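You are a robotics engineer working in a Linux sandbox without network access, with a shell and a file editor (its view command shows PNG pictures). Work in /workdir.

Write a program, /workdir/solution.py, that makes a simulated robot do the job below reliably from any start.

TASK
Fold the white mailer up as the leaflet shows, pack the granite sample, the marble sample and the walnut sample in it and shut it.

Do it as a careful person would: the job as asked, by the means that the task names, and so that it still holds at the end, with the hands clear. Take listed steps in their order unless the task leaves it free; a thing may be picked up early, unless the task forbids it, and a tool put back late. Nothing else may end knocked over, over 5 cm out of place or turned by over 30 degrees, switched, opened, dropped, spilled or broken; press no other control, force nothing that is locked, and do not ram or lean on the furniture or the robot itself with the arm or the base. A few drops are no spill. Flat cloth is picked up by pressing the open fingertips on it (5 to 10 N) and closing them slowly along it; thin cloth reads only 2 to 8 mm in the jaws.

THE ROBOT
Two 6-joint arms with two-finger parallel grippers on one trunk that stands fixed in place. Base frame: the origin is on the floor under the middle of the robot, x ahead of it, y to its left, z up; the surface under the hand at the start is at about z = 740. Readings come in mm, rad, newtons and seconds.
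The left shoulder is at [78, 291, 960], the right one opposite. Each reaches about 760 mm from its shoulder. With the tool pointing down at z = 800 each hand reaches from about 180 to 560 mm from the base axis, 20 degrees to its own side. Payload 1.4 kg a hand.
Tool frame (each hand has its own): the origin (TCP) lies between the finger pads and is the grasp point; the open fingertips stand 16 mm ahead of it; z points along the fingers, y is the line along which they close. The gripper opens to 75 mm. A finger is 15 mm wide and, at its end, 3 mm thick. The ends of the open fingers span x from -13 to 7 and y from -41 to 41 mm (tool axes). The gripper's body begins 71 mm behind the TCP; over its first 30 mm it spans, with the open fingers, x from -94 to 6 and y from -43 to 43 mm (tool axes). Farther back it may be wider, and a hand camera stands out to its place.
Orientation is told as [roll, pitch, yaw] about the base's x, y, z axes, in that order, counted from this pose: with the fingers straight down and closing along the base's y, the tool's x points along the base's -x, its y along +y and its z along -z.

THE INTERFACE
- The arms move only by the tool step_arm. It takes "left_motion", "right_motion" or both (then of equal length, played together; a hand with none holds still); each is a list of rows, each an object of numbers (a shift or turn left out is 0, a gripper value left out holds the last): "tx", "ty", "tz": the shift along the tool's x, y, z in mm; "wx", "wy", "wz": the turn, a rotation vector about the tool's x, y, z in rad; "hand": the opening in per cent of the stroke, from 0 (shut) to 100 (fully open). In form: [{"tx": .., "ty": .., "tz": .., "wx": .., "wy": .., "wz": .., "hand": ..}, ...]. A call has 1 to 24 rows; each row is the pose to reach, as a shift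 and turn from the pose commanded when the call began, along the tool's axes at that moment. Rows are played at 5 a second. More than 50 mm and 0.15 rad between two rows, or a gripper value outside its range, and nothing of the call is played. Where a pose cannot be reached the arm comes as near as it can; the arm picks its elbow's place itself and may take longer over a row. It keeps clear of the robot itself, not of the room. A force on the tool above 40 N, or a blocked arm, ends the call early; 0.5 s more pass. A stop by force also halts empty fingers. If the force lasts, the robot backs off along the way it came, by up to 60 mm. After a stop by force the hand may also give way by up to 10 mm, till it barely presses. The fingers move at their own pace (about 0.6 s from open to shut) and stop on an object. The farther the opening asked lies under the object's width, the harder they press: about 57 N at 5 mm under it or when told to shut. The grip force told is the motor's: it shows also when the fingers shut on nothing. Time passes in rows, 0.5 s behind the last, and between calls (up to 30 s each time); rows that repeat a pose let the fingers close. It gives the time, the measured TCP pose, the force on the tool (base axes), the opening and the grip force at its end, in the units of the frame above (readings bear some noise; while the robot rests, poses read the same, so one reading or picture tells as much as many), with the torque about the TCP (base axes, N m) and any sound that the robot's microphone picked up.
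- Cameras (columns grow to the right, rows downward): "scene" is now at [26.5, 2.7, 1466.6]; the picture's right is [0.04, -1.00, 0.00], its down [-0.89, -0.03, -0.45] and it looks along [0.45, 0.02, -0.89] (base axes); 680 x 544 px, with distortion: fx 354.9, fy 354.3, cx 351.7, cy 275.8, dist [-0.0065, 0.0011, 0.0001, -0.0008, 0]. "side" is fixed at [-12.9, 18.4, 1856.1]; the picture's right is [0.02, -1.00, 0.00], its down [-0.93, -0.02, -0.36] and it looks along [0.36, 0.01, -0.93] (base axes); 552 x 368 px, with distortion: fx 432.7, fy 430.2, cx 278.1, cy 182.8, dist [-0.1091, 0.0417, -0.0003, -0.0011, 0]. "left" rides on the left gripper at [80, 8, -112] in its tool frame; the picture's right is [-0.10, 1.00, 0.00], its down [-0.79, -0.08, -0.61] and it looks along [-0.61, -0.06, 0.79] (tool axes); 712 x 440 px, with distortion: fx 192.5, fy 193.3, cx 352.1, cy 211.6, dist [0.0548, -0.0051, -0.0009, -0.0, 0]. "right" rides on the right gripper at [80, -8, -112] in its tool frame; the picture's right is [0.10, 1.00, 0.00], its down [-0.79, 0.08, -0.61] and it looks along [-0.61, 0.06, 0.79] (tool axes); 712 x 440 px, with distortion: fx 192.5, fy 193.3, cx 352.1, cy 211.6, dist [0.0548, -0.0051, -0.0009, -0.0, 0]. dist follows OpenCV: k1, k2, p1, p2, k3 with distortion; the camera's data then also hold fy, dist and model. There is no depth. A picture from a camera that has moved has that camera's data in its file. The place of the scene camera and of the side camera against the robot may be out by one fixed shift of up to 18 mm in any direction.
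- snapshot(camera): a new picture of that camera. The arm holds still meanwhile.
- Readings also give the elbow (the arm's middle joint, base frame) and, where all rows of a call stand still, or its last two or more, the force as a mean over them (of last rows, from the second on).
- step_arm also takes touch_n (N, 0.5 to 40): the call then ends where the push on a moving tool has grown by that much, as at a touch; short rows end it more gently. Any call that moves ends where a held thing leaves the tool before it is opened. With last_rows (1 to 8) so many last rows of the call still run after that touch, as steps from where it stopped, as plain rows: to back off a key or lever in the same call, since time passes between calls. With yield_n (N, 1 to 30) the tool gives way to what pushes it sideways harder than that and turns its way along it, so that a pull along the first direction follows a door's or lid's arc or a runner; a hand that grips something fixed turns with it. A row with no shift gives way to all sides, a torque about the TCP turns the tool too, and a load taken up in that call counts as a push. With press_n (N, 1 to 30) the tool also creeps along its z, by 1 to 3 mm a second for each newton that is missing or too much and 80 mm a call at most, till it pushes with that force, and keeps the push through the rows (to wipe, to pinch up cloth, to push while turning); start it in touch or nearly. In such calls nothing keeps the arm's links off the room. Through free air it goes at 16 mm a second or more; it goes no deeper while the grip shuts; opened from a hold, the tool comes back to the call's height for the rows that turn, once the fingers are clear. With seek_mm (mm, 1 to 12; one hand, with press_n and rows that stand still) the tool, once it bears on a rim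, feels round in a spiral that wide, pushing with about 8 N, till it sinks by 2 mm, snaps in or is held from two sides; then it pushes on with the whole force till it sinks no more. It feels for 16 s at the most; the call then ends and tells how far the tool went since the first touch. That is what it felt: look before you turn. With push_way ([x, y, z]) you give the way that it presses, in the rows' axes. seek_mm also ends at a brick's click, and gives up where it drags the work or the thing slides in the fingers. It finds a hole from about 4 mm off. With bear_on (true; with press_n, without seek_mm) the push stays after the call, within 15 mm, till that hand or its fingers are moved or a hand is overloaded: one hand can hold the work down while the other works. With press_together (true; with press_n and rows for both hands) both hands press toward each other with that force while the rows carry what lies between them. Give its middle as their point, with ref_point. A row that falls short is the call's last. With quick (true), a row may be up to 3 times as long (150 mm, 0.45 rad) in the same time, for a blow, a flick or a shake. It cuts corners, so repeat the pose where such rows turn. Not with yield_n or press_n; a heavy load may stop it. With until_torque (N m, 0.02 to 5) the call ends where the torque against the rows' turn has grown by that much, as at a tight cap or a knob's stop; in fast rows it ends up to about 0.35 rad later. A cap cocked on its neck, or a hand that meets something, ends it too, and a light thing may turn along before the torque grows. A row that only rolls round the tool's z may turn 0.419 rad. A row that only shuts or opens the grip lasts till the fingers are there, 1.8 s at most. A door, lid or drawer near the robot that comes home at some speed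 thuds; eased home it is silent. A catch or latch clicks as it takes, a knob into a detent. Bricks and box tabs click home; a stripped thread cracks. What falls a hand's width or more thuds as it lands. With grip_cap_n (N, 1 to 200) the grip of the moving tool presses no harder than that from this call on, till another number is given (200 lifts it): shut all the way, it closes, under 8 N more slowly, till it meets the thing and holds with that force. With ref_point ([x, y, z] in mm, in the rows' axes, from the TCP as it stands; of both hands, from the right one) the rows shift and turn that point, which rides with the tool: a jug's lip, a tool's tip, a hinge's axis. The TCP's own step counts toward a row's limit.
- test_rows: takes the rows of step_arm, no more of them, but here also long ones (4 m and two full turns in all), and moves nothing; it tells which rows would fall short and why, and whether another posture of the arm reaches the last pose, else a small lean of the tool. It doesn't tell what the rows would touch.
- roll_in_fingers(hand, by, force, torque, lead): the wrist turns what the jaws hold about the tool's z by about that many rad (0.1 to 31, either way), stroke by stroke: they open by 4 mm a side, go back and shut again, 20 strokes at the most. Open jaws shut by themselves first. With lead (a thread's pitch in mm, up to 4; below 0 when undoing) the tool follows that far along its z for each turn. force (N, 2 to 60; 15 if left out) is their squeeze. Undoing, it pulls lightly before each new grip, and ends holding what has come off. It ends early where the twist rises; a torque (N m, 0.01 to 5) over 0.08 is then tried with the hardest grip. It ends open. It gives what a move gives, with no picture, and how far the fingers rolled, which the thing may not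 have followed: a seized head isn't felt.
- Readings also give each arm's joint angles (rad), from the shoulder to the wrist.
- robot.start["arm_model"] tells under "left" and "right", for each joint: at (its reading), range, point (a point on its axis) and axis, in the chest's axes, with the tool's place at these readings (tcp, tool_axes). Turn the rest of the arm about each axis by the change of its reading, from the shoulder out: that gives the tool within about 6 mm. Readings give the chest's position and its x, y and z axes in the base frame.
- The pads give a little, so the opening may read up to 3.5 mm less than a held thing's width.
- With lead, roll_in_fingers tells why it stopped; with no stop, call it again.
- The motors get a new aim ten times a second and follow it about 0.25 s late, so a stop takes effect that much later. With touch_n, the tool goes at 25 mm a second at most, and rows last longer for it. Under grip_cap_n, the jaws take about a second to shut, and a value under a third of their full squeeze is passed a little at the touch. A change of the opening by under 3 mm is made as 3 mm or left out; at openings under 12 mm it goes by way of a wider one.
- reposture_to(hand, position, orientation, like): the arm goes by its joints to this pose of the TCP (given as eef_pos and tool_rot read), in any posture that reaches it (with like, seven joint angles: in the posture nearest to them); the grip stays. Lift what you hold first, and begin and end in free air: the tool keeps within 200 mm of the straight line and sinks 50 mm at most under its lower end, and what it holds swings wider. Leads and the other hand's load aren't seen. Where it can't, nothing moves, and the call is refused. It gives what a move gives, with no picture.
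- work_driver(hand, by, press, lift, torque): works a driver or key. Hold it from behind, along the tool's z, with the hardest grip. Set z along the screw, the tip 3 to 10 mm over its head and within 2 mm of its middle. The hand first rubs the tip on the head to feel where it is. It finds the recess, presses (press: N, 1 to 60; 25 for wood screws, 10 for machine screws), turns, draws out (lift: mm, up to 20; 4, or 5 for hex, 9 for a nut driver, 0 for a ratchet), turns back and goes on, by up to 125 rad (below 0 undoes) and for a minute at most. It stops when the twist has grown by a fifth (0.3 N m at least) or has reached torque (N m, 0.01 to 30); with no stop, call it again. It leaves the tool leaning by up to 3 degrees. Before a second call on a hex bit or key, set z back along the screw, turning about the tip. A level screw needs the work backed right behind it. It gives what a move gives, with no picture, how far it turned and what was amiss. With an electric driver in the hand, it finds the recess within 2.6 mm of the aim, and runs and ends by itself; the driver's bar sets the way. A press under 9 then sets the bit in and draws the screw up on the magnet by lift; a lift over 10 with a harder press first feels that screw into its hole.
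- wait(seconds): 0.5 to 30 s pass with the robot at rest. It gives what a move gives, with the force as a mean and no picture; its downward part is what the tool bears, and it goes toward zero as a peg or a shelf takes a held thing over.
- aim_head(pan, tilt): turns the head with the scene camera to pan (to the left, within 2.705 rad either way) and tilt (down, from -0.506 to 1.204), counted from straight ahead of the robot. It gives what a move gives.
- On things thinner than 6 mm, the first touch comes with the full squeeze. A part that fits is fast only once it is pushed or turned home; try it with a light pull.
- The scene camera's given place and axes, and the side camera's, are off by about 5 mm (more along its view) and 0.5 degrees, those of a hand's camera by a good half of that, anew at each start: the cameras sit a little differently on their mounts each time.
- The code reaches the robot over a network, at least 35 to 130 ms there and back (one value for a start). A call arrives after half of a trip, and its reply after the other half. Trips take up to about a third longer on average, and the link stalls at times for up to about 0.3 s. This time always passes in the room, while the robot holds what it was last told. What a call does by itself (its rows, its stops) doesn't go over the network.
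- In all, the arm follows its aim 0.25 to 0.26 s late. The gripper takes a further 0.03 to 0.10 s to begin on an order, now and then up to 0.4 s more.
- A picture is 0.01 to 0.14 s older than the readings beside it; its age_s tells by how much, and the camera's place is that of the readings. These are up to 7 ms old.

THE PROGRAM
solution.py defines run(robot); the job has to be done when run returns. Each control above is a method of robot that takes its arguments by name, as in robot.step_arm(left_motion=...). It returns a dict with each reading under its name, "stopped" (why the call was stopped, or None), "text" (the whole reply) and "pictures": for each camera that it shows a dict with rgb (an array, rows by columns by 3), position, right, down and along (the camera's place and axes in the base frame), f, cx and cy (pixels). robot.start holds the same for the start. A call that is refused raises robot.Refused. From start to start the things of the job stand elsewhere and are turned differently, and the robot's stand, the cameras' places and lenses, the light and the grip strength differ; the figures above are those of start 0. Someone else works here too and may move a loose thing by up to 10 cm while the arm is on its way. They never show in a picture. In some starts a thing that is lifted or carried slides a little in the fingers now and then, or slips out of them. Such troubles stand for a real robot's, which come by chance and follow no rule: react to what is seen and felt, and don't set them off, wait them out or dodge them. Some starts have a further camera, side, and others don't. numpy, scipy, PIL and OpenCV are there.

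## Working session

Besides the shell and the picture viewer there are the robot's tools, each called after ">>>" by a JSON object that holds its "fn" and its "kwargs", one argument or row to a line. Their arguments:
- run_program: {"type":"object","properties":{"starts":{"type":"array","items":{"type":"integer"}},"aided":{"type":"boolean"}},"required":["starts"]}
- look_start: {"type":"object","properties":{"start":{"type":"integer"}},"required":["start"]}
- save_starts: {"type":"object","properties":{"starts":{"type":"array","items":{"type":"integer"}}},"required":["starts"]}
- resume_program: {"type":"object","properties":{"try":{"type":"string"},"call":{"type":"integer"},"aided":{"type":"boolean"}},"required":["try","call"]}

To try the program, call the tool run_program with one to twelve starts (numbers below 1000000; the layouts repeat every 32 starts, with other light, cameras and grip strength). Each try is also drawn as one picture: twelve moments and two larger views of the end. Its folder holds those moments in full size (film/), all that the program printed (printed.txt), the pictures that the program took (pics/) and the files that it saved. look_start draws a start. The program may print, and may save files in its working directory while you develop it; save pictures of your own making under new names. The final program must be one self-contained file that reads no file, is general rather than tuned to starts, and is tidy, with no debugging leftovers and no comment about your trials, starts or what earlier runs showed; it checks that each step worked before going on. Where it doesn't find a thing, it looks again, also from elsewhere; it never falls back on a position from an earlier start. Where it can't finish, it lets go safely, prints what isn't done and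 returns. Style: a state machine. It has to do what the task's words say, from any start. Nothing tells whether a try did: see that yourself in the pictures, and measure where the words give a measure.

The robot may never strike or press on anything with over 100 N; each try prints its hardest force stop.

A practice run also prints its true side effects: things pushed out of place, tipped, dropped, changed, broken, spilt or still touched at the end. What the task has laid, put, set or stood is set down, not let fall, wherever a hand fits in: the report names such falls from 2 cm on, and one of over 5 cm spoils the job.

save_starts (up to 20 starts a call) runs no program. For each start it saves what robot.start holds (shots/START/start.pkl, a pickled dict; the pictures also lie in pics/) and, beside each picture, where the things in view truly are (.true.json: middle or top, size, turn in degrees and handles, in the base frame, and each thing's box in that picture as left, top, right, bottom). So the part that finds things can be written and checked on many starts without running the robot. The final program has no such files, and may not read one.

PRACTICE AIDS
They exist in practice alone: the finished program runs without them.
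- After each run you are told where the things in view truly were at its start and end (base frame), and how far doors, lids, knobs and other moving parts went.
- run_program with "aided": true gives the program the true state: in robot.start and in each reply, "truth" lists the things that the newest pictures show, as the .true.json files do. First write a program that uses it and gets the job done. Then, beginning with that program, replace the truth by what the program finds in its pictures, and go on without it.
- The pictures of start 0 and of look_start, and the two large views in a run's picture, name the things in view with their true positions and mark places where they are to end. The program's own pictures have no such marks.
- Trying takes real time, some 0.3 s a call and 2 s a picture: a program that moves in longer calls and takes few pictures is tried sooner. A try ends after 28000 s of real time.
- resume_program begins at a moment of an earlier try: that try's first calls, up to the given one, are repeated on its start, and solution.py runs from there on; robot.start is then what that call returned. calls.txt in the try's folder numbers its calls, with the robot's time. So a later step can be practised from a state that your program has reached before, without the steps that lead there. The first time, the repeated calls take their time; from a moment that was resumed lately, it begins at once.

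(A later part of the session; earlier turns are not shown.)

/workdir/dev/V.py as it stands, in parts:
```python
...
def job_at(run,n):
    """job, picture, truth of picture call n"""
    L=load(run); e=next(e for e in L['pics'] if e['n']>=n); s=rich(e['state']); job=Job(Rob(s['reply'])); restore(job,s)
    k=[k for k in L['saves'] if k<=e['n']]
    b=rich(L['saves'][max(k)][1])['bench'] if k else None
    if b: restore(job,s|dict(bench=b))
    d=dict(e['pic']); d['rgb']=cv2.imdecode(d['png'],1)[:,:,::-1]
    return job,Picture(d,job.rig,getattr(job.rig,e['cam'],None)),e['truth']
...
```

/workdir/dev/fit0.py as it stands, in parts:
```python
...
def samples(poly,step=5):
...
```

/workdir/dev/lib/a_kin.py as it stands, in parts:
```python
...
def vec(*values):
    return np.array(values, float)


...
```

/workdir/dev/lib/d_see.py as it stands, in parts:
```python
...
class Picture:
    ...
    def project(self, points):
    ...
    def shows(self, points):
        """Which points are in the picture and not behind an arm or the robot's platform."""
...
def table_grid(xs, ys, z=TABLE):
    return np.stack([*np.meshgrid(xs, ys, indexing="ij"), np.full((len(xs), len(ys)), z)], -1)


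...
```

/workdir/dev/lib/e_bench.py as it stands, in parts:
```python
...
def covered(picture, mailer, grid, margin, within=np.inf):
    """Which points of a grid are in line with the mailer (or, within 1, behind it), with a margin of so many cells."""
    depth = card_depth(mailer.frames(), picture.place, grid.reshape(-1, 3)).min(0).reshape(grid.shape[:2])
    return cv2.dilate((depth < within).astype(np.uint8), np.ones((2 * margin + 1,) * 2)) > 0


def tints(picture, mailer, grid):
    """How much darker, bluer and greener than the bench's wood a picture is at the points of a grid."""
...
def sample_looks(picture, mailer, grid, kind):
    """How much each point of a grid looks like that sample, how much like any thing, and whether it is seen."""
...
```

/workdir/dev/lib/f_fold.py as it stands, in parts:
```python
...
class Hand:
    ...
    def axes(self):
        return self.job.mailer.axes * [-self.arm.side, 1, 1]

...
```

```bash
cd /workdir/dev; cat lib/g_carry.py
```

```text
# ---------------------------------------------------------------- sliding things over the bench

PIVOT = vec(0, 60, 0)
OUTLINE = EDGE_PLACE[EDGE_CUT][::4] * [1, 1, 0]

# Inner corners of the blank's outline: a fingertip's place there, and the ways (degrees) between which it can push.
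NOTCHES = [(vec(X * sx, Y, 0), 90 + (middle - 90) * sx, spread) for sx in (-1, 1) for X, Y, middle, spread
           in ((169, -67, 135, 45), (169, 67, 225, 45), (119, 128, 198, 68), (98, 246, 215, 35))]


def driven(way):
    """The steps of a way, pulling against the friction that pressing on a thing brings."""
    return [step._replace(push=4.8 * unit(after.p - before.p))
            for before, step, after in zip(way[:1] + way, way, way[1:] + way[-1:])]


def slide(rig, arm, way):
    """Presses the fingertips on a thing and draws it along the steps, which are on its top."""
    rig.move((arm, lifted(way[0], 8)), speed=15)
    rig.settle(arm, tolerance=1.5)
    rig.move((arm, [lifted(way[0], 4)] * 8), press_n=8)
    rig.move((arm, [lifted(step, 4) for step in driven(way)]), speed=50, press_n=8)
    rig.settle(arm, tolerance=3, press_n=8)
    arm.trim = np.zeros(3)
    rig.move((arm, [lifted(way[-1], height) for height in (4, 20, 55)]), speed=15)
    rig.anchor(arm)


def outline(mailer):
    """Points round the part of the mailer that lies on the bench."""
    turns, shifts = mailer.frames()
    panels = EDGE_PANEL[EDGE_CUT][::4]
    return np.einsum("nij,nj->ni", turns[panels], OUTLINE) + shifts[panels]


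def choose_station(bench, flat):
    """Where the mailer is worked on, with the lid away from the robot.

    A flat blank needs bench under the finger that lifts its front wall; far out, it is turned to keep the arms apart.
    """
    x = max(382, bench.front + (153 if flat else 78))
    places = [Mailer(x, y, -90 + (x - 382) / 9) for y in range(-10, -61, -5)]
    return max(places, key=lambda place: min(bench.room(outline(place)).min(), 25) + place.pose[1] / 10)


def stations_between(corners, spacing):
    """Poses (x, y of the pivot, yaw) along straight legs through the corners."""
    poses = [corners[0]]
    for a, b in zip(corners, corners[1:]):
        count = math.ceil((np.linalg.norm((b - a)[:2]) + 2 * abs(b - a)[2]) / spacing)
        poses += [a + (b - a) * k / count for k in range(1, count + 1)]
    return np.array(poses)


def swept(poses, points):
    """Base-frame places of points (from the pivot, in the mailer's axes) at each of these poses."""
    turned = np.exp(1j * np.radians(poses[:, 2:])) * (points[:, 0] + 1j * points[:, 1])
    return np.stack([turned.real + poses[:, :1], turned.imag + poses[:, 1:2]], -1)


def plan_route(job):
    """The mailer's poses on its way to the station, turning where there is room for it."""
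    mailer, bench = job.mailer, job.bench
    start, goal = (vec(*place.at(*PIVOT)[:2], place.pose[2]) for place in (mailer, job.station))
    points, spin = mailer.local(outline(mailer)) - PIVOT, wrap(goal[2] - start[2])
    samples = vec(*[sample.p[:2] for sample in job.samples.values()]).reshape(-1, 2)

    def cost(corners):
        poses = stations_between(corners, 30)
        rim = swept(poses, points)
        middle = swept(poses, vec(0, 15, 0)[None] - PIVOT)[:, 0]
        harm = (3 * np.maximum(20 - bench.room(rim).min(1), 0)
                + 2 * np.maximum(max(bench.front - 38, 170) - rim[..., 0].min(1), 0)
                + np.maximum(max(bench.front + 100, 320) - middle[:, 0], 0) + np.maximum(middle[:, 0] - 500, 0) / 2)
        in_the_way = cdist(samples, rim.reshape(-1, 2)).min(1) < 65
        return harm.sum() + 10 * len(poses) + 25 * in_the_way.sum() + 20 * len(corners)

    routes = []
    for end in (start[2] + spin, start[2] + spin - math.copysign(360, spin))[:1 + (abs(spin) > 110)]:
        routes.append([start, vec(*goal[:2], end)])
        for x in range(400, 581, 20) if abs(spin) > 10 else ():
            for y in range(-220, 101, 20):
                routes += [[start, vec(x, y, start[2]), vec(x, y, end), vec(*goal[:2], end)],
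                           [start, vec(x, y, (start[2] + end) / 2), vec(*goal[:2], end)]]
    return [Mailer(*(pose[:2] - (turn(EZ, pose[2]) @ PIVOT)[:2]), pose[2], mailer.folds)
            for pose in stations_between(min(routes, key=cost), 8)]


def upright_way(arm, line):
    return [arm.leaned(Step(p, tool_axes((0, -0.08 * arm.side, -1), (-0.4, arm.side, 0))), 55) for p in line]


def facing(notch, other):
    """By how many degrees the way to another notch lies inside the ways in which a notch can be pushed."""
    X, Y, _ = other[0] - notch[0]
    return notch[2] - abs(wrap(math.degrees(math.atan2(Y, X)) - notch[1]))


def shoving_ways(job, route):
    """For each arm, the steps of a fingertip that comes into a notch, rides in it and leaves it; or None."""
    def way(arm, notch, places):
        seat, outside = notch[0], notch[0] - 14 * turn(EZ, notch[1]) @ EX
        return upright_way(arm, [places[0].at(*outside), *(place.at(*seat) for place in places),
                                 places[-1].at(*outside)])

    def usable(arm, step):
        return (step.p[0] > job.bench.front + 20 and job.bench.room(step.p) > 10
                and arm.reaches(step) and arm.reaches(lifted(step, 55))
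                and all(math.dist(step.p, sample.p) > 62 for sample in job.samples.values()))

    def options(arm):
        keys = [route[round(k)] for k in np.linspace(0, len(route) - 1, 5)]
        for notch in NOTCHES:
            steps = way(arm, notch, keys)
            if all(usable(arm, step) for step in steps):
                yield notch, [arm.skeleton(step) for step in steps], max(step.R[2, 2] for step in steps)

    best = -np.inf, None
    for (left, left_arm, left_lean), (right, right_arm, right_lean) in product(*map(options, job.rig.arms)):
        spare = min(facing(left, right), facing(right, left), 20)
        merit = spare + math.dist(left[0], right[0]) / 20 - 100 * max(left_lean, right_lean)
        if spare > -5 and merit > best[0] and min(cdist(*arms).min() for arms in zip(left_arm, right_arm)) > 165:
            best = merit, (left, right)
    return best[1] and {arm: way(arm, notch, route) for arm, notch in zip(job.rig.arms, best[1])}


def shove_blank(job, ways):
    """Shoves the flat blank along, caught between two fingertips that slide lightly over the bench."""
    rig = job.rig
    rig.move(*[(arm, lifted(way[0], 8)) for arm, way in ways.items()], speed=15)
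    rig.settle(*ways, tolerance=1.5)
    rig.move(*[(arm, [lifted(way[0], 1)] * 10) for arm, way in ways.items()], press_n=2)
    rig.move(*[(arm, [lifted(step, 1) for step in way[:-1]]) for arm, way in ways.items()], speed=7, press_n=2)
    rig.settle(*ways, tolerance=2, limit=20, press_n=2)
    for arm in ways:
        arm.trim = np.zeros(3)
    rig.move(*[(arm, [lifted(way[-2], 1), lifted(way[-1], 6), lifted(way[-1], 55)]) for arm, way in ways.items()],
             speed=10)
    rig.anchor(*ways)


def leading_ways(job, route):
    """For one of the arms, the steps of open fingers astride the front wall; or None."""
    for tilt in (0.1, 0.5):
        for hand in job.hands:
            way = [Step(place.at(-50 * hand.arm.side, -58, 46),
                        place.axes @ tool_axes((tilt * hand.arm.side, -0.08, -1), (-hand.arm.side, 0, 0)), 34)
                   for place in route]
            if all(hand.arm.reaches(lifted(step, height)) for step in way for height in (0, 55)):
                return {hand.arm: way}
    return None


def lead_box(job, ways):
    """Draws the mailer along by its front wall."""
    rig, ((arm, way),) = job.rig, ways.items()
    rig.move((arm, way[0]), speed=12)
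    rig.settle(arm)
    held = [lifted(step, 2)._replace(grip=0) for step in way]
    rig.move((arm, [way[0]._replace(grip=0)] * 6 + held), speed=8, grip_cap_n=25)
    rig.settle(arm, tolerance=1.5)
    rig.move((arm, [way[-1]._replace(grip=0)] + [way[-1]] * 3 + [lifted(way[-1], 55)]), speed=12, grip_cap_n=200)


def tug_mailer(job):
    """Draws the mailer, by a fingertip on its floor, toward where the hands can get a better hold of it."""
    start = job.mailer.at(0, 0, 4)
    shift = vec(max(job.bench.front + 215, 430), -job.mailer.axes[1, 1] * 70, start[2]) - start
    line = np.linspace(start, start + unit(shift) * min(np.linalg.norm(shift), 90), 12) + 30 * unit(shift)
    arm = job.rig.left if line[0][1] > 0 else job.rig.right
    way = upright_way(arm, line)
    job.rig.swing((arm, lifted(way[0], 55)))
    slide(job.rig, arm, way)
    job.mailer.pose[:2] += (line[-1] - line[0])[:2]


def move_mailer(job, again):
    """Moves the mailer along its route, as far as the hands can go without letting go."""
    find_ways, follow = (shoving_ways, shove_blank) if job.fold("front") < 45 else (leading_ways, lead_box)
    route = plan_route(job)
    while not (ways := find_ways(job, route)) and len(route) > 3:
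        route = route[:len(route) * 3 // 4]
    if ways:
        job.rig.swing(*[(arm, lifted(way[0], 55)) for arm, way in ways.items()])
        job.confirm()
        follow(job, ways)
        job.mailer = route[-1]
    elif job.fold("front") < 45:
        tug_mailer(job)
    else:
        raise Trouble("the mailer is out of reach")
    job.stand_back()


# ---------------------------------------------------------------- samples

# Areas (X from, to, Y from, to, in the mailer's axes) where the hands work close over the bench.
WORK_AREAS = (-300, 300, -150, 110), (-190, 190, 110, 320), (0, 290, 170, 310)
SLOTS = -51, 0, 51


def arm_for(job, sample):
    return job.rig.left if sample.p[1] > job.mailer.pose[1] else job.rig.right


def sample_grip(sample, end, grip, height=0.0):
    """The fingers across a sample, leaning toward one end of it, where the camera is."""
    along = end * vec(cosd(sample.yaw), sind(sample.yaw), 0)
    return Step(sample.p + along * 8 + EZ * (8 + height), tool_axes(-along * sind(25) - EZ * cosd(25), along), grip)


def end_to_grip(arm, sample):
    """The end from which the arm can take the sample, or None."""
    ends = [end for end in (1, -1)
            if all(arm.reaches(sample_grip(sample, end, 0, height), 0.15) for height in (0, 50))]
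    return max(ends, key=lambda end: joint_room(arm.solve(sample_grip(sample, end, 0))), default=None)


def free_room(job, route, points):
    """How far points on the bench are from the mailer's route and from where the hands will work."""
    room = cdist(points[:, :2], np.vstack([outline(place) for place in route[::3] + route[-1:]])[:, :2]).min(1) - 15
    for station in (job.station, choose_station(job.bench, flat=False)):
        X, Y, _ = station.local(points).T
        for left, right, near, far in WORK_AREAS:
            room = np.minimum(room, np.maximum.reduce([left - X, X - right, near - Y, Y - far]))
    return room


def samples_in_the_way(job):
    route = plan_route(job)
    return [kind for kind, sample in job.samples.items()
            if free_room(job, route, sample.p + SAMPLE_CORNERS @ turn(EZ, sample.yaw).T).min() < 0]


def parking_place(job, kind, route):
    """A free place, well within reach, that the sample can be drawn to in a straight line; and how good it is."""
    sample, bench = job.samples[kind], job.bench
    arm = arm_for(job, sample)
    places = table_grid(np.arange(350, 600, 10.0), np.arange(200, 471, 10.0) * arm.side).reshape(-1, 3)
    ways = sample.p + (places - sample.p) * np.linspace(0.15, 1, 10)[:, None, None]
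    others = vec(job.mailer.origin, *[other.p for name, other in job.samples.items() if name != kind])
    reach = np.linalg.norm(places - arm.base, axis=1)
    lacks = [60 - free_room(job, route, places), 70 - bench.room(ways).min(0), bench.front + 60 - places[:, 0],
             105 - cdist(places, others).min(1), reach - 450,
             75 - cdist(ways.reshape(-1, 3), others).min(1).reshape(10, -1).min(0),
             45 - cdist(ways.reshape(-1, 3), outline(job.mailer)).min(1).reshape(10, -1).min(0)]
    cost = np.maximum(lacks, 0).sum(0) + np.linalg.norm(places - sample.p, axis=1) / 20
    return places[cost.argmin()], cost.min()


def approach(job, arm, kind, hover):
    """Brings the hand over a sample, and looks at it from there till it lies where it is thought to."""
    first, least = job.samples[kind].p, max(0.35 - 0.07 * len(job.vain[kind]), 0.17)  # a sheen can pale it
    for look in range(4):
        before = job.samples[kind]
        job.rig.swing((arm, hover(before)))
        sample, sure = locate_sample([job.rig.picture(arm)], job.mailer, kind, before.p, 36)
        if sure < least:
            break
        job.samples[kind] = sample
        if look and np.linalg.norm(sample.p - before.p) < 5 and abs(wrap(2 * (sample.yaw - before.yaw))) < 20:
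            return sample
    del job.samples[kind]
    job.vain[kind].append(first)
    raise Trouble(f"the {kind} sample is not where it was")


def drawing_way(arm, start, end):
    """The steps of shut fingertips that draw a sample by its top from one place to another; or None."""
    line = np.linspace(start, end, math.ceil(np.linalg.norm(end - start) / 8) + 2) + 19 * EZ
    for roll in (0, 45, -45, 90, -90, 110, -110, 20, -20, 70, -70):
        upright = [Step(p, tool_axes(-EZ, turn(EZ, roll) @ (arm.base - p))) for p in line]
        way = [arm.leaned(step, 55) for step in driven(upright)]
        free = [step._replace(push=np.zeros(3)) for step in way]
        if all(arm.reaches(step, 0.03) for step in way + [free[0], lifted(free[0], 55), lifted(free[-1], 55)]):
            return free
    return None


def draw_sample(job, kind, place):
    """Draws a sample to a place by its middle, or by its leading end. The camera keeps out from over the platform."""
    arm = arm_for(job, job.samples[kind])

    def way_from(sample, least_x=0.0):
        axes, start = turn(EZ, sample.yaw), vec(max(sample.p[0], least_x), *sample.p[1:])
        lead = axes @ np.clip(40 * unit(place - sample.p) @ axes, (-27, -9, 0), (27, 9, 0))
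        if way := drawing_way(arm, start, place) or drawing_way(arm, start + lead, place + lead):
            return way
        raise Trouble(f"the {kind} sample is out of reach")

    way = way_from(approach(job, arm, kind, lambda seen: lifted(way_from(seen, 260)[0], 55)))
    job.rig.swing((arm, lifted(way[0], 55)))
    slide(job.rig, arm, way)
    job.samples[kind], sure = locate_sample([job.rig.picture(arm)], job.mailer, kind, place, 50)
    if sure < 0.35:
        del job.samples[kind]


def clear_bench(job, again):
    """Draws one of the samples out of the way."""
    route = plan_route(job)
    choices = {kind: parking_place(job, kind, route) for kind in samples_in_the_way(job)}
    kind = min(choices, key=lambda name: choices[name][1])
    draw_sample(job, kind, choices[kind][0])
    job.stand_back()


def pack_sample(job, kind, again):
    """Sets a sample down in its third of the box; one that can't be gripped where it lies is drawn nearer first."""
    rig, arm = job.rig, arm_for(job, job.samples[kind])
    end = end_to_grip(arm, job.samples[kind])
    if end is None:
        draw_sample(job, kind, parking_place(job, kind, [job.mailer])[0])
        return job.stand_back()
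    camera = sample_grip(job.samples[kind], end, 0).R[:, 0]
    slot = max(SLOTS, key=lambda X: min([50] + [abs(X - place[0]) for place in job.packed.values()]))
    feeling = {} if all(place[0] in SLOTS for place in job.packed.values()) else {"touch_n": 14}

    def taking(sample, grip, height=0.0):
        return sample_grip(sample, np.sign(camera @ turn(EZ, sample.yaw) @ EX), grip, height)

    def setting(X, Y, grip, height=0.0):
        return sample_grip(Sample(job.mailer.at(X, Y, 3), job.mailer.pose[2] + 90), -1, grip, height)

    sample = approach(job, arm, kind, lambda seen: taking(seen, 75, 50))
    rig.move((arm, taking(sample, 68, 18)), speed=12)
    rig.settle(arm)
    rig.move((arm, taking(sample, 68)), speed=6)
    rig.settle(arm)
    rig.move((arm, [taking(sample, 0)] * 5), grip_cap_n=200)
    del job.samples[kind]
    if not 39 < arm.gap < 48:
        raise Trouble(f"the {kind} sample is not in the fingers")
    rig.carrying, beside = True, -220 * arm.side
    rig.move((arm, taking(sample, 0, 42)), speed=12)
    rig.swing((arm, setting(beside, -15, 0, 42)))
    rig.move((arm, [setting(beside, -15, 0, 85), setting(slot, -10, 0, 85)]), speed=18)
    job.confirm()
    rig.move((arm, [setting(slot, 4, 0, 70), setting(slot, 4, 0, 26)]), speed=12)
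    rig.settle(arm)
    rig.move((arm, [setting(slot, 4, 0), setting(slot, 4, 0)._replace(push=-4 * EZ)]), speed=4, **feeling)
    if not 39 < arm.gap < 48:
        raise Trouble(f"the {kind} sample has left the fingers")
    rig.carrying = False
    rig.move((arm, [arm.aim._replace(grip=52, push=np.zeros(3))] * 3
              + [setting(slot, 4, 52, 25), setting(slot, -10, 52, 80)]), speed=10)
    if locate_sample([rig.picture(arm), rig.picture()], job.mailer, kind, job.mailer.at(slot, 4, 3), 20)[1] > 0.25:
        job.packed[kind] = vec(slot, 4, 3)
    rig.move((arm, setting(beside, -15, 52, 90)))
    job.stand_back()
```

```bash
cd /workdir/dev; cat > /tmp/q1.py <<'E'
exec(open('/workdir/dev/V.py').read())
ims=[]
for n in (668,694):
    job,p,T=job_at('099_start24',n)
    print(n,p.arm and p.arm.name,p.place,p.axes[:,2],job.samples.get('marble'),[ (t['name'],t.get('middle') or t.get('top')) for t in T if 'marble' in t['name']] if T else None)
    middle = table_grid(np.arange(320, 620, 12.0), np.arange(-480, 480, 12.0))
    bare = p.shows(middle) & ~covered(p, job.mailer, middle, 1)
    print('bare',bare.sum())
    near=vec(256,606,740)
    offs=np.arange(-50,51)*2.
    grid=table_grid(near[0]+offs,near[1]+offs,749)
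    own,thing,seen=sample_looks(p,job.mailer,grid,'marble')
    d,b,g=tints(p,job.mailer,grid)
    print(own.mean(),thing.mean(),seen.mean(),d[50,50],b[50,50],g[50,50], d[5,5],b[5,5],g[5,5])
    im=p.rgb[:,:,::-1].copy()
    for q in p.project(middle[bare]): cv2.circle(im,tuple(q.astype(int)),1,(0,0,255),-1)
    cv2.circle(im,tuple(p.project(near).astype(int)),3,(255,0,0),-1)
    ims.append(im)
cv2.imwrite('/workdir/view/a.png',np.vstack(ims))
E
python3 /tmp/q1.py
```

```text
Traceback (most recent call last):
  File "/tmp/q1.py", line 5, in <module>
    print(n,p.arm and p.arm.name,p.place,p.axes[:,2],job.samples.get('marble'),[ (t['name'],t.get('middle') or t.get('top')) for t in T if 'marble' in t['name']] if T else None)
                                                                                                                                                       ~^^^^^^^^
TypeError: string indices must be integers, not 'str'
```

View /workdir/view/a.png

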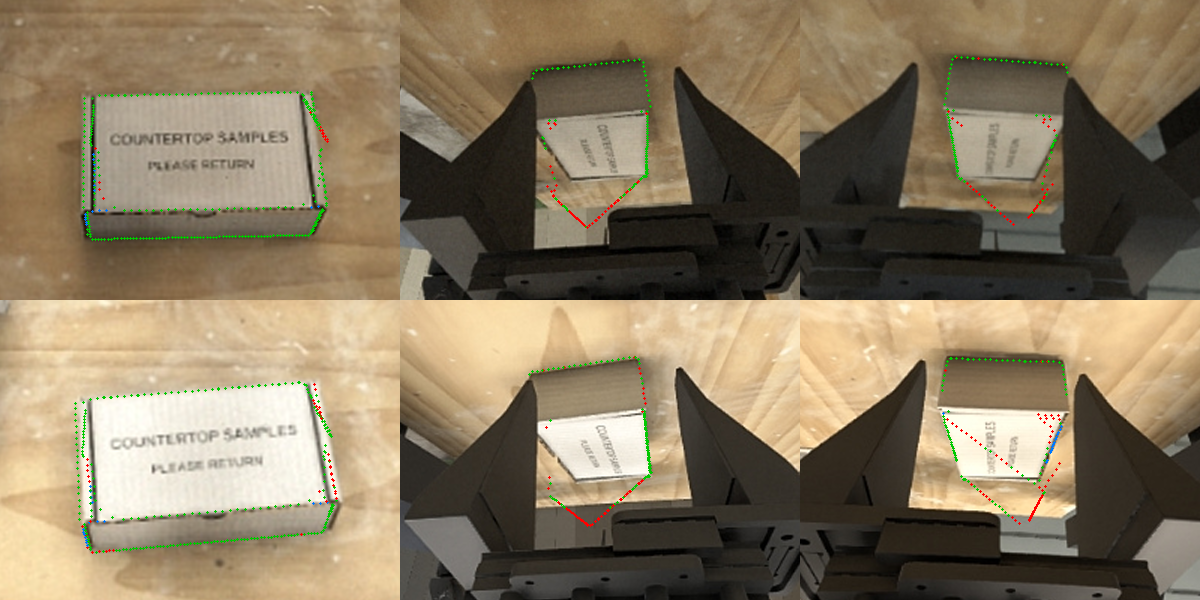

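```bash
cd /workdir/dev; sed -i "s/,\[ (t\['name'\].*if T else None)/)/" /tmp/q1.py; python3 /tmp/q1.py
```

```text
668 left [118.7 618.4 879.6] [ 0.9 -0.1 -0.5] Sample(p=array([256., 606., 740.]), yaw=176.0)
bare 460
0.12157413 0.30458027 0.0 0.18063498 0.32420015 0.22172403 0.71877 0.31487894 0.11275005
694 left [121.8 620.3 882.6] [ 0.9 -0.1 -0.5] Sample(p=array([256., 606., 740.]), yaw=176.0)
bare 574
0.107436925 0.30410874 0.0060778353 0.157197 0.31966972 0.20962048 0.50434446 0.33677626 0.13521051
```

View /workdir/view/a.png

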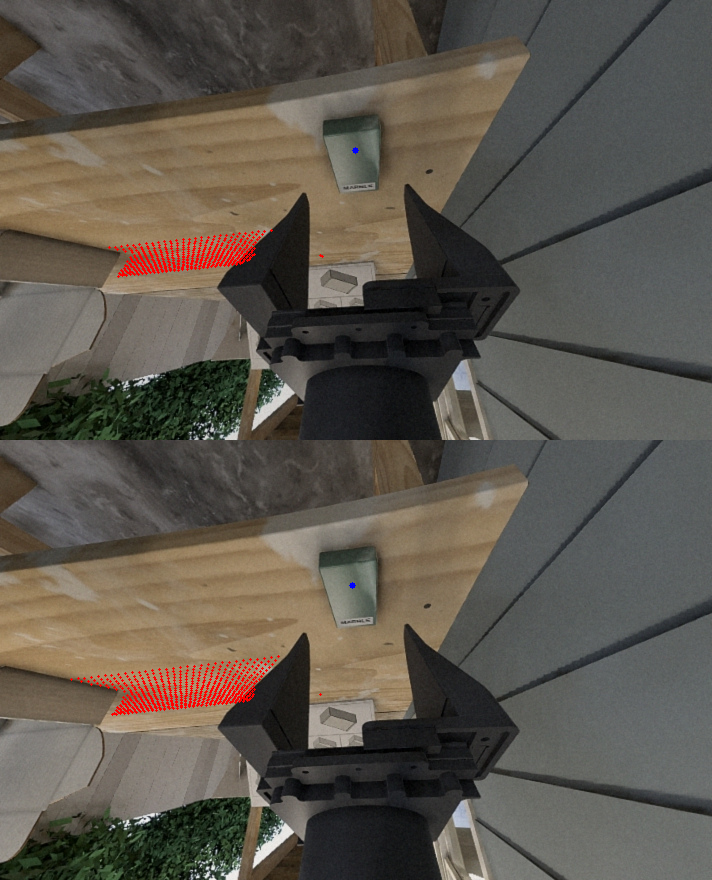

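```bash
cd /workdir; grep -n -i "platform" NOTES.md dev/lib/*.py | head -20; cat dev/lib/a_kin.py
```

```text
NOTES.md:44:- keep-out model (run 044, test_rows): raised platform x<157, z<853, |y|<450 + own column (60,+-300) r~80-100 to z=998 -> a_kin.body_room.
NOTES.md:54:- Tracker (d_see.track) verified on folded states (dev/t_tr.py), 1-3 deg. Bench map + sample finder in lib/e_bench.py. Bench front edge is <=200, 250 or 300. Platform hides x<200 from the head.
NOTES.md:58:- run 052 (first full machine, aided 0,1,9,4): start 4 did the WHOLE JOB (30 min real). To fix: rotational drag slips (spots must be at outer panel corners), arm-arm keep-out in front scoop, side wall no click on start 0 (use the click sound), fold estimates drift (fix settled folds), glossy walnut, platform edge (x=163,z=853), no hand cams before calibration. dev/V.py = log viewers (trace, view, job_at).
dev/lib/a_kin.py:144:    """How far (mm) the hand is from the robot's platform and from the arm's own column."""
dev/lib/d_see.py:49:        """Which points are in the picture and not behind an arm or the robot's platform."""
dev/lib/d_see.py:55:        at_platform = self.place[2] + rays[..., 2] * max(168 - self.place[0], 0) / np.maximum(rays[..., 0], 1)
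dev/lib/d_see.py:56:        past_platform = (points[..., 0] > 168) & (at_platform > 856 * (self.place[0] < 168))
dev/lib/d_see.py:57:        return self.framed(points) & ~behind.any(-1) & past_platform
dev/lib/g_carry.py:283:    """Draws a sample to a place by its middle, or by its leading end. The camera keeps out from over the platform."""
import math
import re
from collections import Counter, namedtuple
from contextlib import suppress
from itertools import product

import cv2
import numpy as np
from scipy.ndimage import map_coordinates
from scipy.spatial.distance import cdist
from scipy.spatial.transform import Rotation

# ---------------------------------------------------------------- geometry

TABLE = 740.0
EX, EY, EZ = np.eye(3)
DOWN = np.diag([-1.0, 1.0, -1.0])


def vec(*values):
    return np.array(values, float)


def unit(v):
    return v / (np.linalg.norm(v) + 1e-12)


def cross(a, b):
    return np.array([a[1] * b[2] - a[2] * b[1], a[2] * b[0] - a[0] * b[2], a[0] * b[1] - a[1] * b[0]])


def rot(v):
    """Rotation matrix of a rotation vector."""
    return cv2.Rodrigues(np.asarray(v, float))[0]


def rotvec(R):
    return Rotation.from_matrix(R).as_rotvec()


def turn(axis, degrees):
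    return rot(axis * math.radians(degrees))


def wrap(degrees):
    return (degrees + 180.0) % 360.0 - 180.0


def sind(degrees):
    return math.sin(math.radians(degrees))


def cosd(degrees):
    return math.cos(math.radians(degrees))


def tool_axes(pointing, camera):
    """Axes of a tool whose fingers point one way and whose camera side faces, as near as it can, another."""
    z = unit(vec(*pointing))
    x = unit(vec(*camera) - (vec(*camera) @ z) * z)
    return np.array([x, cross(z, x), z]).T


# A fingertip pose, with the opening (mm) and the force (N) that the fingertips are to exert there.
Step = namedtuple("Step", "p R grip push", defaults=(0.0, np.zeros(3)))


def lifted(step, height):
    return step._replace(p=step.p + EZ * height)


def blend(a, b, t):
    """The step a fraction t of the way from step a to step b."""
    return Step(a.p + (b.p - a.p) * t, a.R @ rot(rotvec(a.R.T @ b.R) * t), a.grip + (b.grip - a.grip) * t,
                a.push + (b.push - a.push) * t)


# ---------------------------------------------------------------- arms

JOINT_LOW = vec(-2.583, -1.536, 0.035, -1.536, 0.035, -2.059)
JOINT_HIGH = vec(3.019, 2.059, 3.054, 1.536, 3.107, 2.059)
JOINT_ZERO = vec(0, 0, math.pi / 2, 0, math.pi / 2, 0)
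JOINT_POINTS = vec([60, 300, 919], [80, 300, 960], [80, 300, 1224], [325, 300, 1284], [399, 300, 1284],
                   [399, 300, 1284])
LINK_MASSES = vec(0.1, 1.47, 0.98, 0.47, 0.4, 0.75)
STIFFNESS = vec(240, 330, 220, 15, 13.5, 10)
TIP = vec(0.0, 0.0, 16.0)

# Spheres that cover a finger (x, mm behind the tip, radius) and the rest of the hand (x, y, z from the tips, radius).
FINGER_SPHERES = [(0, 5, 9), (-6, 18, 14), (-4, 34, 14), (-22, 34, 14), (-6, 52, 17), (-34, 52, 18), (-10, 72, 21),
                  (-44, 72, 24), (-74, 72, 22)]
HAND_SPHERES = [(-22, -26, -100, 34), (-22, 26, -100, 34), (-68, -26, -100, 34), (-68, 26, -100, 34),
                (-44, 0, -140, 45), (-44, 0, -185, 50), (20, 0, -140, 16), (50, 0, -138, 16), (80, 0, -132, 30)]

# Spread of the calibration terms: joint offsets, sag, play, base shift and tilt, camera mount.
ARM_SPREAD = np.concatenate([[0.015, 0.02, 0.025, 0.04, 0.03, 0.05], [1e-6, 0.001, 0.001, 0.008, 0.008, 0.01],
                             [1e-6, 0.002, 0.002, 0.003, 0.002, 0.002], [10, 10, 5], [0.008] * 3,
                             [3, 3, 3], [0.006] * 3])


def forward(side, q):
    """TCP place and axes, and the joints' points and axes, at joint angles q."""
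    axes = vec([0, 0, -side], [0, 1, 0], [0, 1, 0], [0, 1, 0], [0, 0, side], [-side, 0, 0])
    R, t, points, turned = np.eye(3), np.zeros(3), [], []
    for axis, point, angle in zip(axes, JOINT_POINTS * [1, side, 1], q - JOINT_ZERO):
        points.append(R @ point + t)
        turned.append(R @ axis)
        step = rot(axis * angle)
        t = R @ (point - step @ point) + t
        R = R @ step
    tool = R @ vec([0, 0, 1], [0, 1, 0], [-1, 0, 0])
    return R @ vec(565.3, 300 * side, 1240) + t, tool, np.array(points), np.array(turned)


def inverse(side, p, R):
    """Joint angles that put the TCP at p with axes R, or None."""
    wrist = p - 166.3 * R[:, 2] - 44 * R[:, 0] - vec(60, 300 * side, 960)
    swing = math.atan2(wrist[1], wrist[0])
    out = vec(math.cos(swing), math.sin(swing), 0)
    normal = vec(-out[1], out[0], 0)
    lean = float(np.clip(R[:, 2] @ normal, -1, 1))
    link = unit(R[:, 2] - lean * normal)
    wrist = wrist - 74 * link
    r, h = wrist @ out - 20, wrist[2]
    upper, lower, crank = 264.0, math.hypot(245, 60), math.atan2(60, 245)
    cosine = (r * r + h * h - upper ** 2 - lower ** 2) / (2 * upper * lower)
    if abs(cosine) > 1:
        return None
    bend = math.acos(cosine)
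    rise = math.atan2(h, r) + math.atan2(lower * math.sin(bend), upper + lower * cosine)
    pitch = (rise - bend - crank - math.atan2(link[2], link @ out) + math.pi) % (2 * math.pi) - math.pi
    x0 = cross(normal, link)
    roll = math.atan2(R[:, 0] @ cross(R[:, 2], x0), R[:, 0] @ x0)
    return vec(-side * swing, math.pi / 2 - rise, bend + crank, pitch, math.pi / 2 + side * math.asin(lean),
               -side * roll)


def joint_room(q):
    """How far (rad) the nearest joint is from its limit."""
    return -1.0 if q is None else float(min((q - JOINT_LOW).min(), (JOINT_HIGH - q).min()))


def body_room(side, q):
    """How far (mm) the hand is from the robot's platform and from the arm's own column."""
    p, R, points, _ = forward(side, q)
    parts = np.vstack([p + vec([0, 0, 0], [-30, 0, -45], [80, 8 * side, -112], [-44, 0, -90]) @ R.T, points[3]])
    over = np.maximum(np.abs(parts) - [157, 450, 853], 0)
    over[:, 0] *= parts[:, 0] > 0
    beside = parts - [60, 300 * side, 998]
    beside[:, 2] = np.maximum(beside[:, 2], 0)
    return min((np.linalg.norm(over, axis=1) - [17, 30, 24, 57, 45]).min(),
               (np.linalg.norm(beside, axis=1) - [77, 90, 81, 103, 94]).min())


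def kept_clear(side, q):
    """Joint angles like q, with the hand moved out and up as far as the robot's body calls for."""
    p, R = forward(side, q)[:2]
    away = unit((p - (0, 300 * side, 0)) * [1, 1, 0] + (50, 0, 80))
    for shift in range(0, 80, 4):
        moved = inverse(side, p + away * shift, R)
        if joint_room(moved) > 0.02 and body_room(side, moved) > 9:
            return moved
    return q


def gravity_torques(side, q):
    p, R, points, axes = forward(side, q)
    centres = np.array([points[0], (points[1] + points[2]) / 2, (points[2] + points[3]) / 2,
                        (points[3] + points[4]) / 2, points[4] + 20 * R[:, 2], p + R @ vec(-35, 0, -90)])
    mass = np.cumsum(LINK_MASSES[::-1])[::-1]
    lever = np.cumsum((centres * LINK_MASSES[:, None])[::-1], 0)[::-1] - points * mass[:, None]
    return 9.81e-3 * (lever[:, 0] * axes[:, 1] - lever[:, 1] * axes[:, 0])


class Arm:
    """One arm: its calibration, its commanded pose and its last readings. Poses are those of the fingertips."""

    def __init__(self, name):
        self.name = name
        self.side = 1 if name == "left" else -1
        self.base = vec(60, 300 * self.side, TABLE)
        self.terms = np.zeros(len(ARM_SPREAD))
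        self.trim = np.zeros(3)
        self.command = self.read = self.joints = self.force = self.gap = self.aim = None
        self.adrift = False

    def take(self, reply):
        angles = Rotation.from_euler("xyz", reply[self.name + "_tool_rot"])
        self.read = vec(*reply[self.name + "_eef_pos"]), angles.as_matrix() @ DOWN
        self.joints = np.delete(vec(*reply[self.name + "_joint angles"]), 2)
        self.force = vec(*reply[self.name + "_contact_force"])
        self.gap = reply[self.name + "_finger_gap"]

    def true_tcp(self, q, terms=None):
        c = self.terms if terms is None else terms
        torque = gravity_torques(self.side, q)
        p, R, points, _ = forward(self.side, q + c[:6] + c[6:12] * torque + c[12:18] * np.tanh(torque / 0.05))
        tilt = rot(c[21:24])
        return points[0] + tilt @ (p - points[0]) + c[18:21], tilt @ R

    def pose(self):
        """Where the fingertips truly are."""
        p, R = self.true_tcp(self.joints)
        p = p + self.read[0] - forward(self.side, self.joints)[0]
        return Step(p + R @ TIP, R, self.gap)

    def spheres(self):
        """Centres and radii of spheres that cover the arm; the last three cover its camera."""
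        tips, points = self.pose(), forward(self.side, self.joints)[2]
        fingers = [(x, way * (self.gap / 2 + r / 3), -back, r) for x, back, r in FINGER_SPHERES for way in (-1, 1)]
        hand = np.array(fingers + HAND_SPHERES)
        along = np.linspace(0, 1, 6)[:, None]
        links = np.vstack([points[1] + (points[2] - points[1]) * along, points[2] + (points[3] - points[2]) * along,
                           points[4], points[4] - 45 * tips.R[:, 2]])
        return np.vstack([links, tips.p + hand[:, :3] @ tips.R.T]), np.concatenate([np.full(14, 54.0), hand[:, 3]])

    def solve(self, step):
        """The joint angles to command for a step, or None."""
        goal = step.p - step.R @ TIP
        p, R = goal, step.R
        q = inverse(self.side, p, R)
        if q is None:
            p = goal + 20 * unit(self.base - goal)
            q = inverse(self.side, p, R)
        for _ in range(2):
            if q is None:
                return None
            at, turned = self.true_tcp(q)
            p, R = p + goal - at, step.R @ turned.T @ R
            q = inverse(self.side, p, R)
        if q is not None and step.push.any():
            _, _, points, axes = forward(self.side, q)
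            q = q + np.cross(axes, step.p - points) @ step.push / 1000 / STIFFNESS
        return q

    def skeleton(self, step):
        """Points along the middle of the forearm, the wrist and the hand at a step."""
        p, R, points, _ = forward(self.side, self.solve(step))
        return np.linspace(points[2:5], [*points[3:5], p - 44 * R[:, 0]], 8).reshape(-1, 3)

    def reaches(self, step, margin=0.06):
        q = self.solve(step)
        return joint_room(q) > margin and q[2] > 0.55 and body_room(self.side, q) > 8

    def leaned(self, step, headroom=0.0):
        """The step, with the fingers leaning out or in as far as the reach, there and so much higher, calls for."""
        axis = cross(unit((step.p - self.base) * [1, 1, 0]), EZ)
        for degrees in sorted(range(-21, 46, 3), key=abs):
            tried = step._replace(R=turn(axis, degrees) @ step.R)
            if all(self.reaches(lifted(tried, height)) for height in {0.0, headroom}):
                return tried
        return step

    def resync(self):
        """Takes the measured pose for the commanded one, as the robot does after a stop; that is only nearly true."""
        grip = self.gap if self.aim is None else self.aim.grip
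        self.command, self.aim, self.trim = self.read, self.pose()._replace(grip=grip), np.zeros(3)
        self.adrift = True
```

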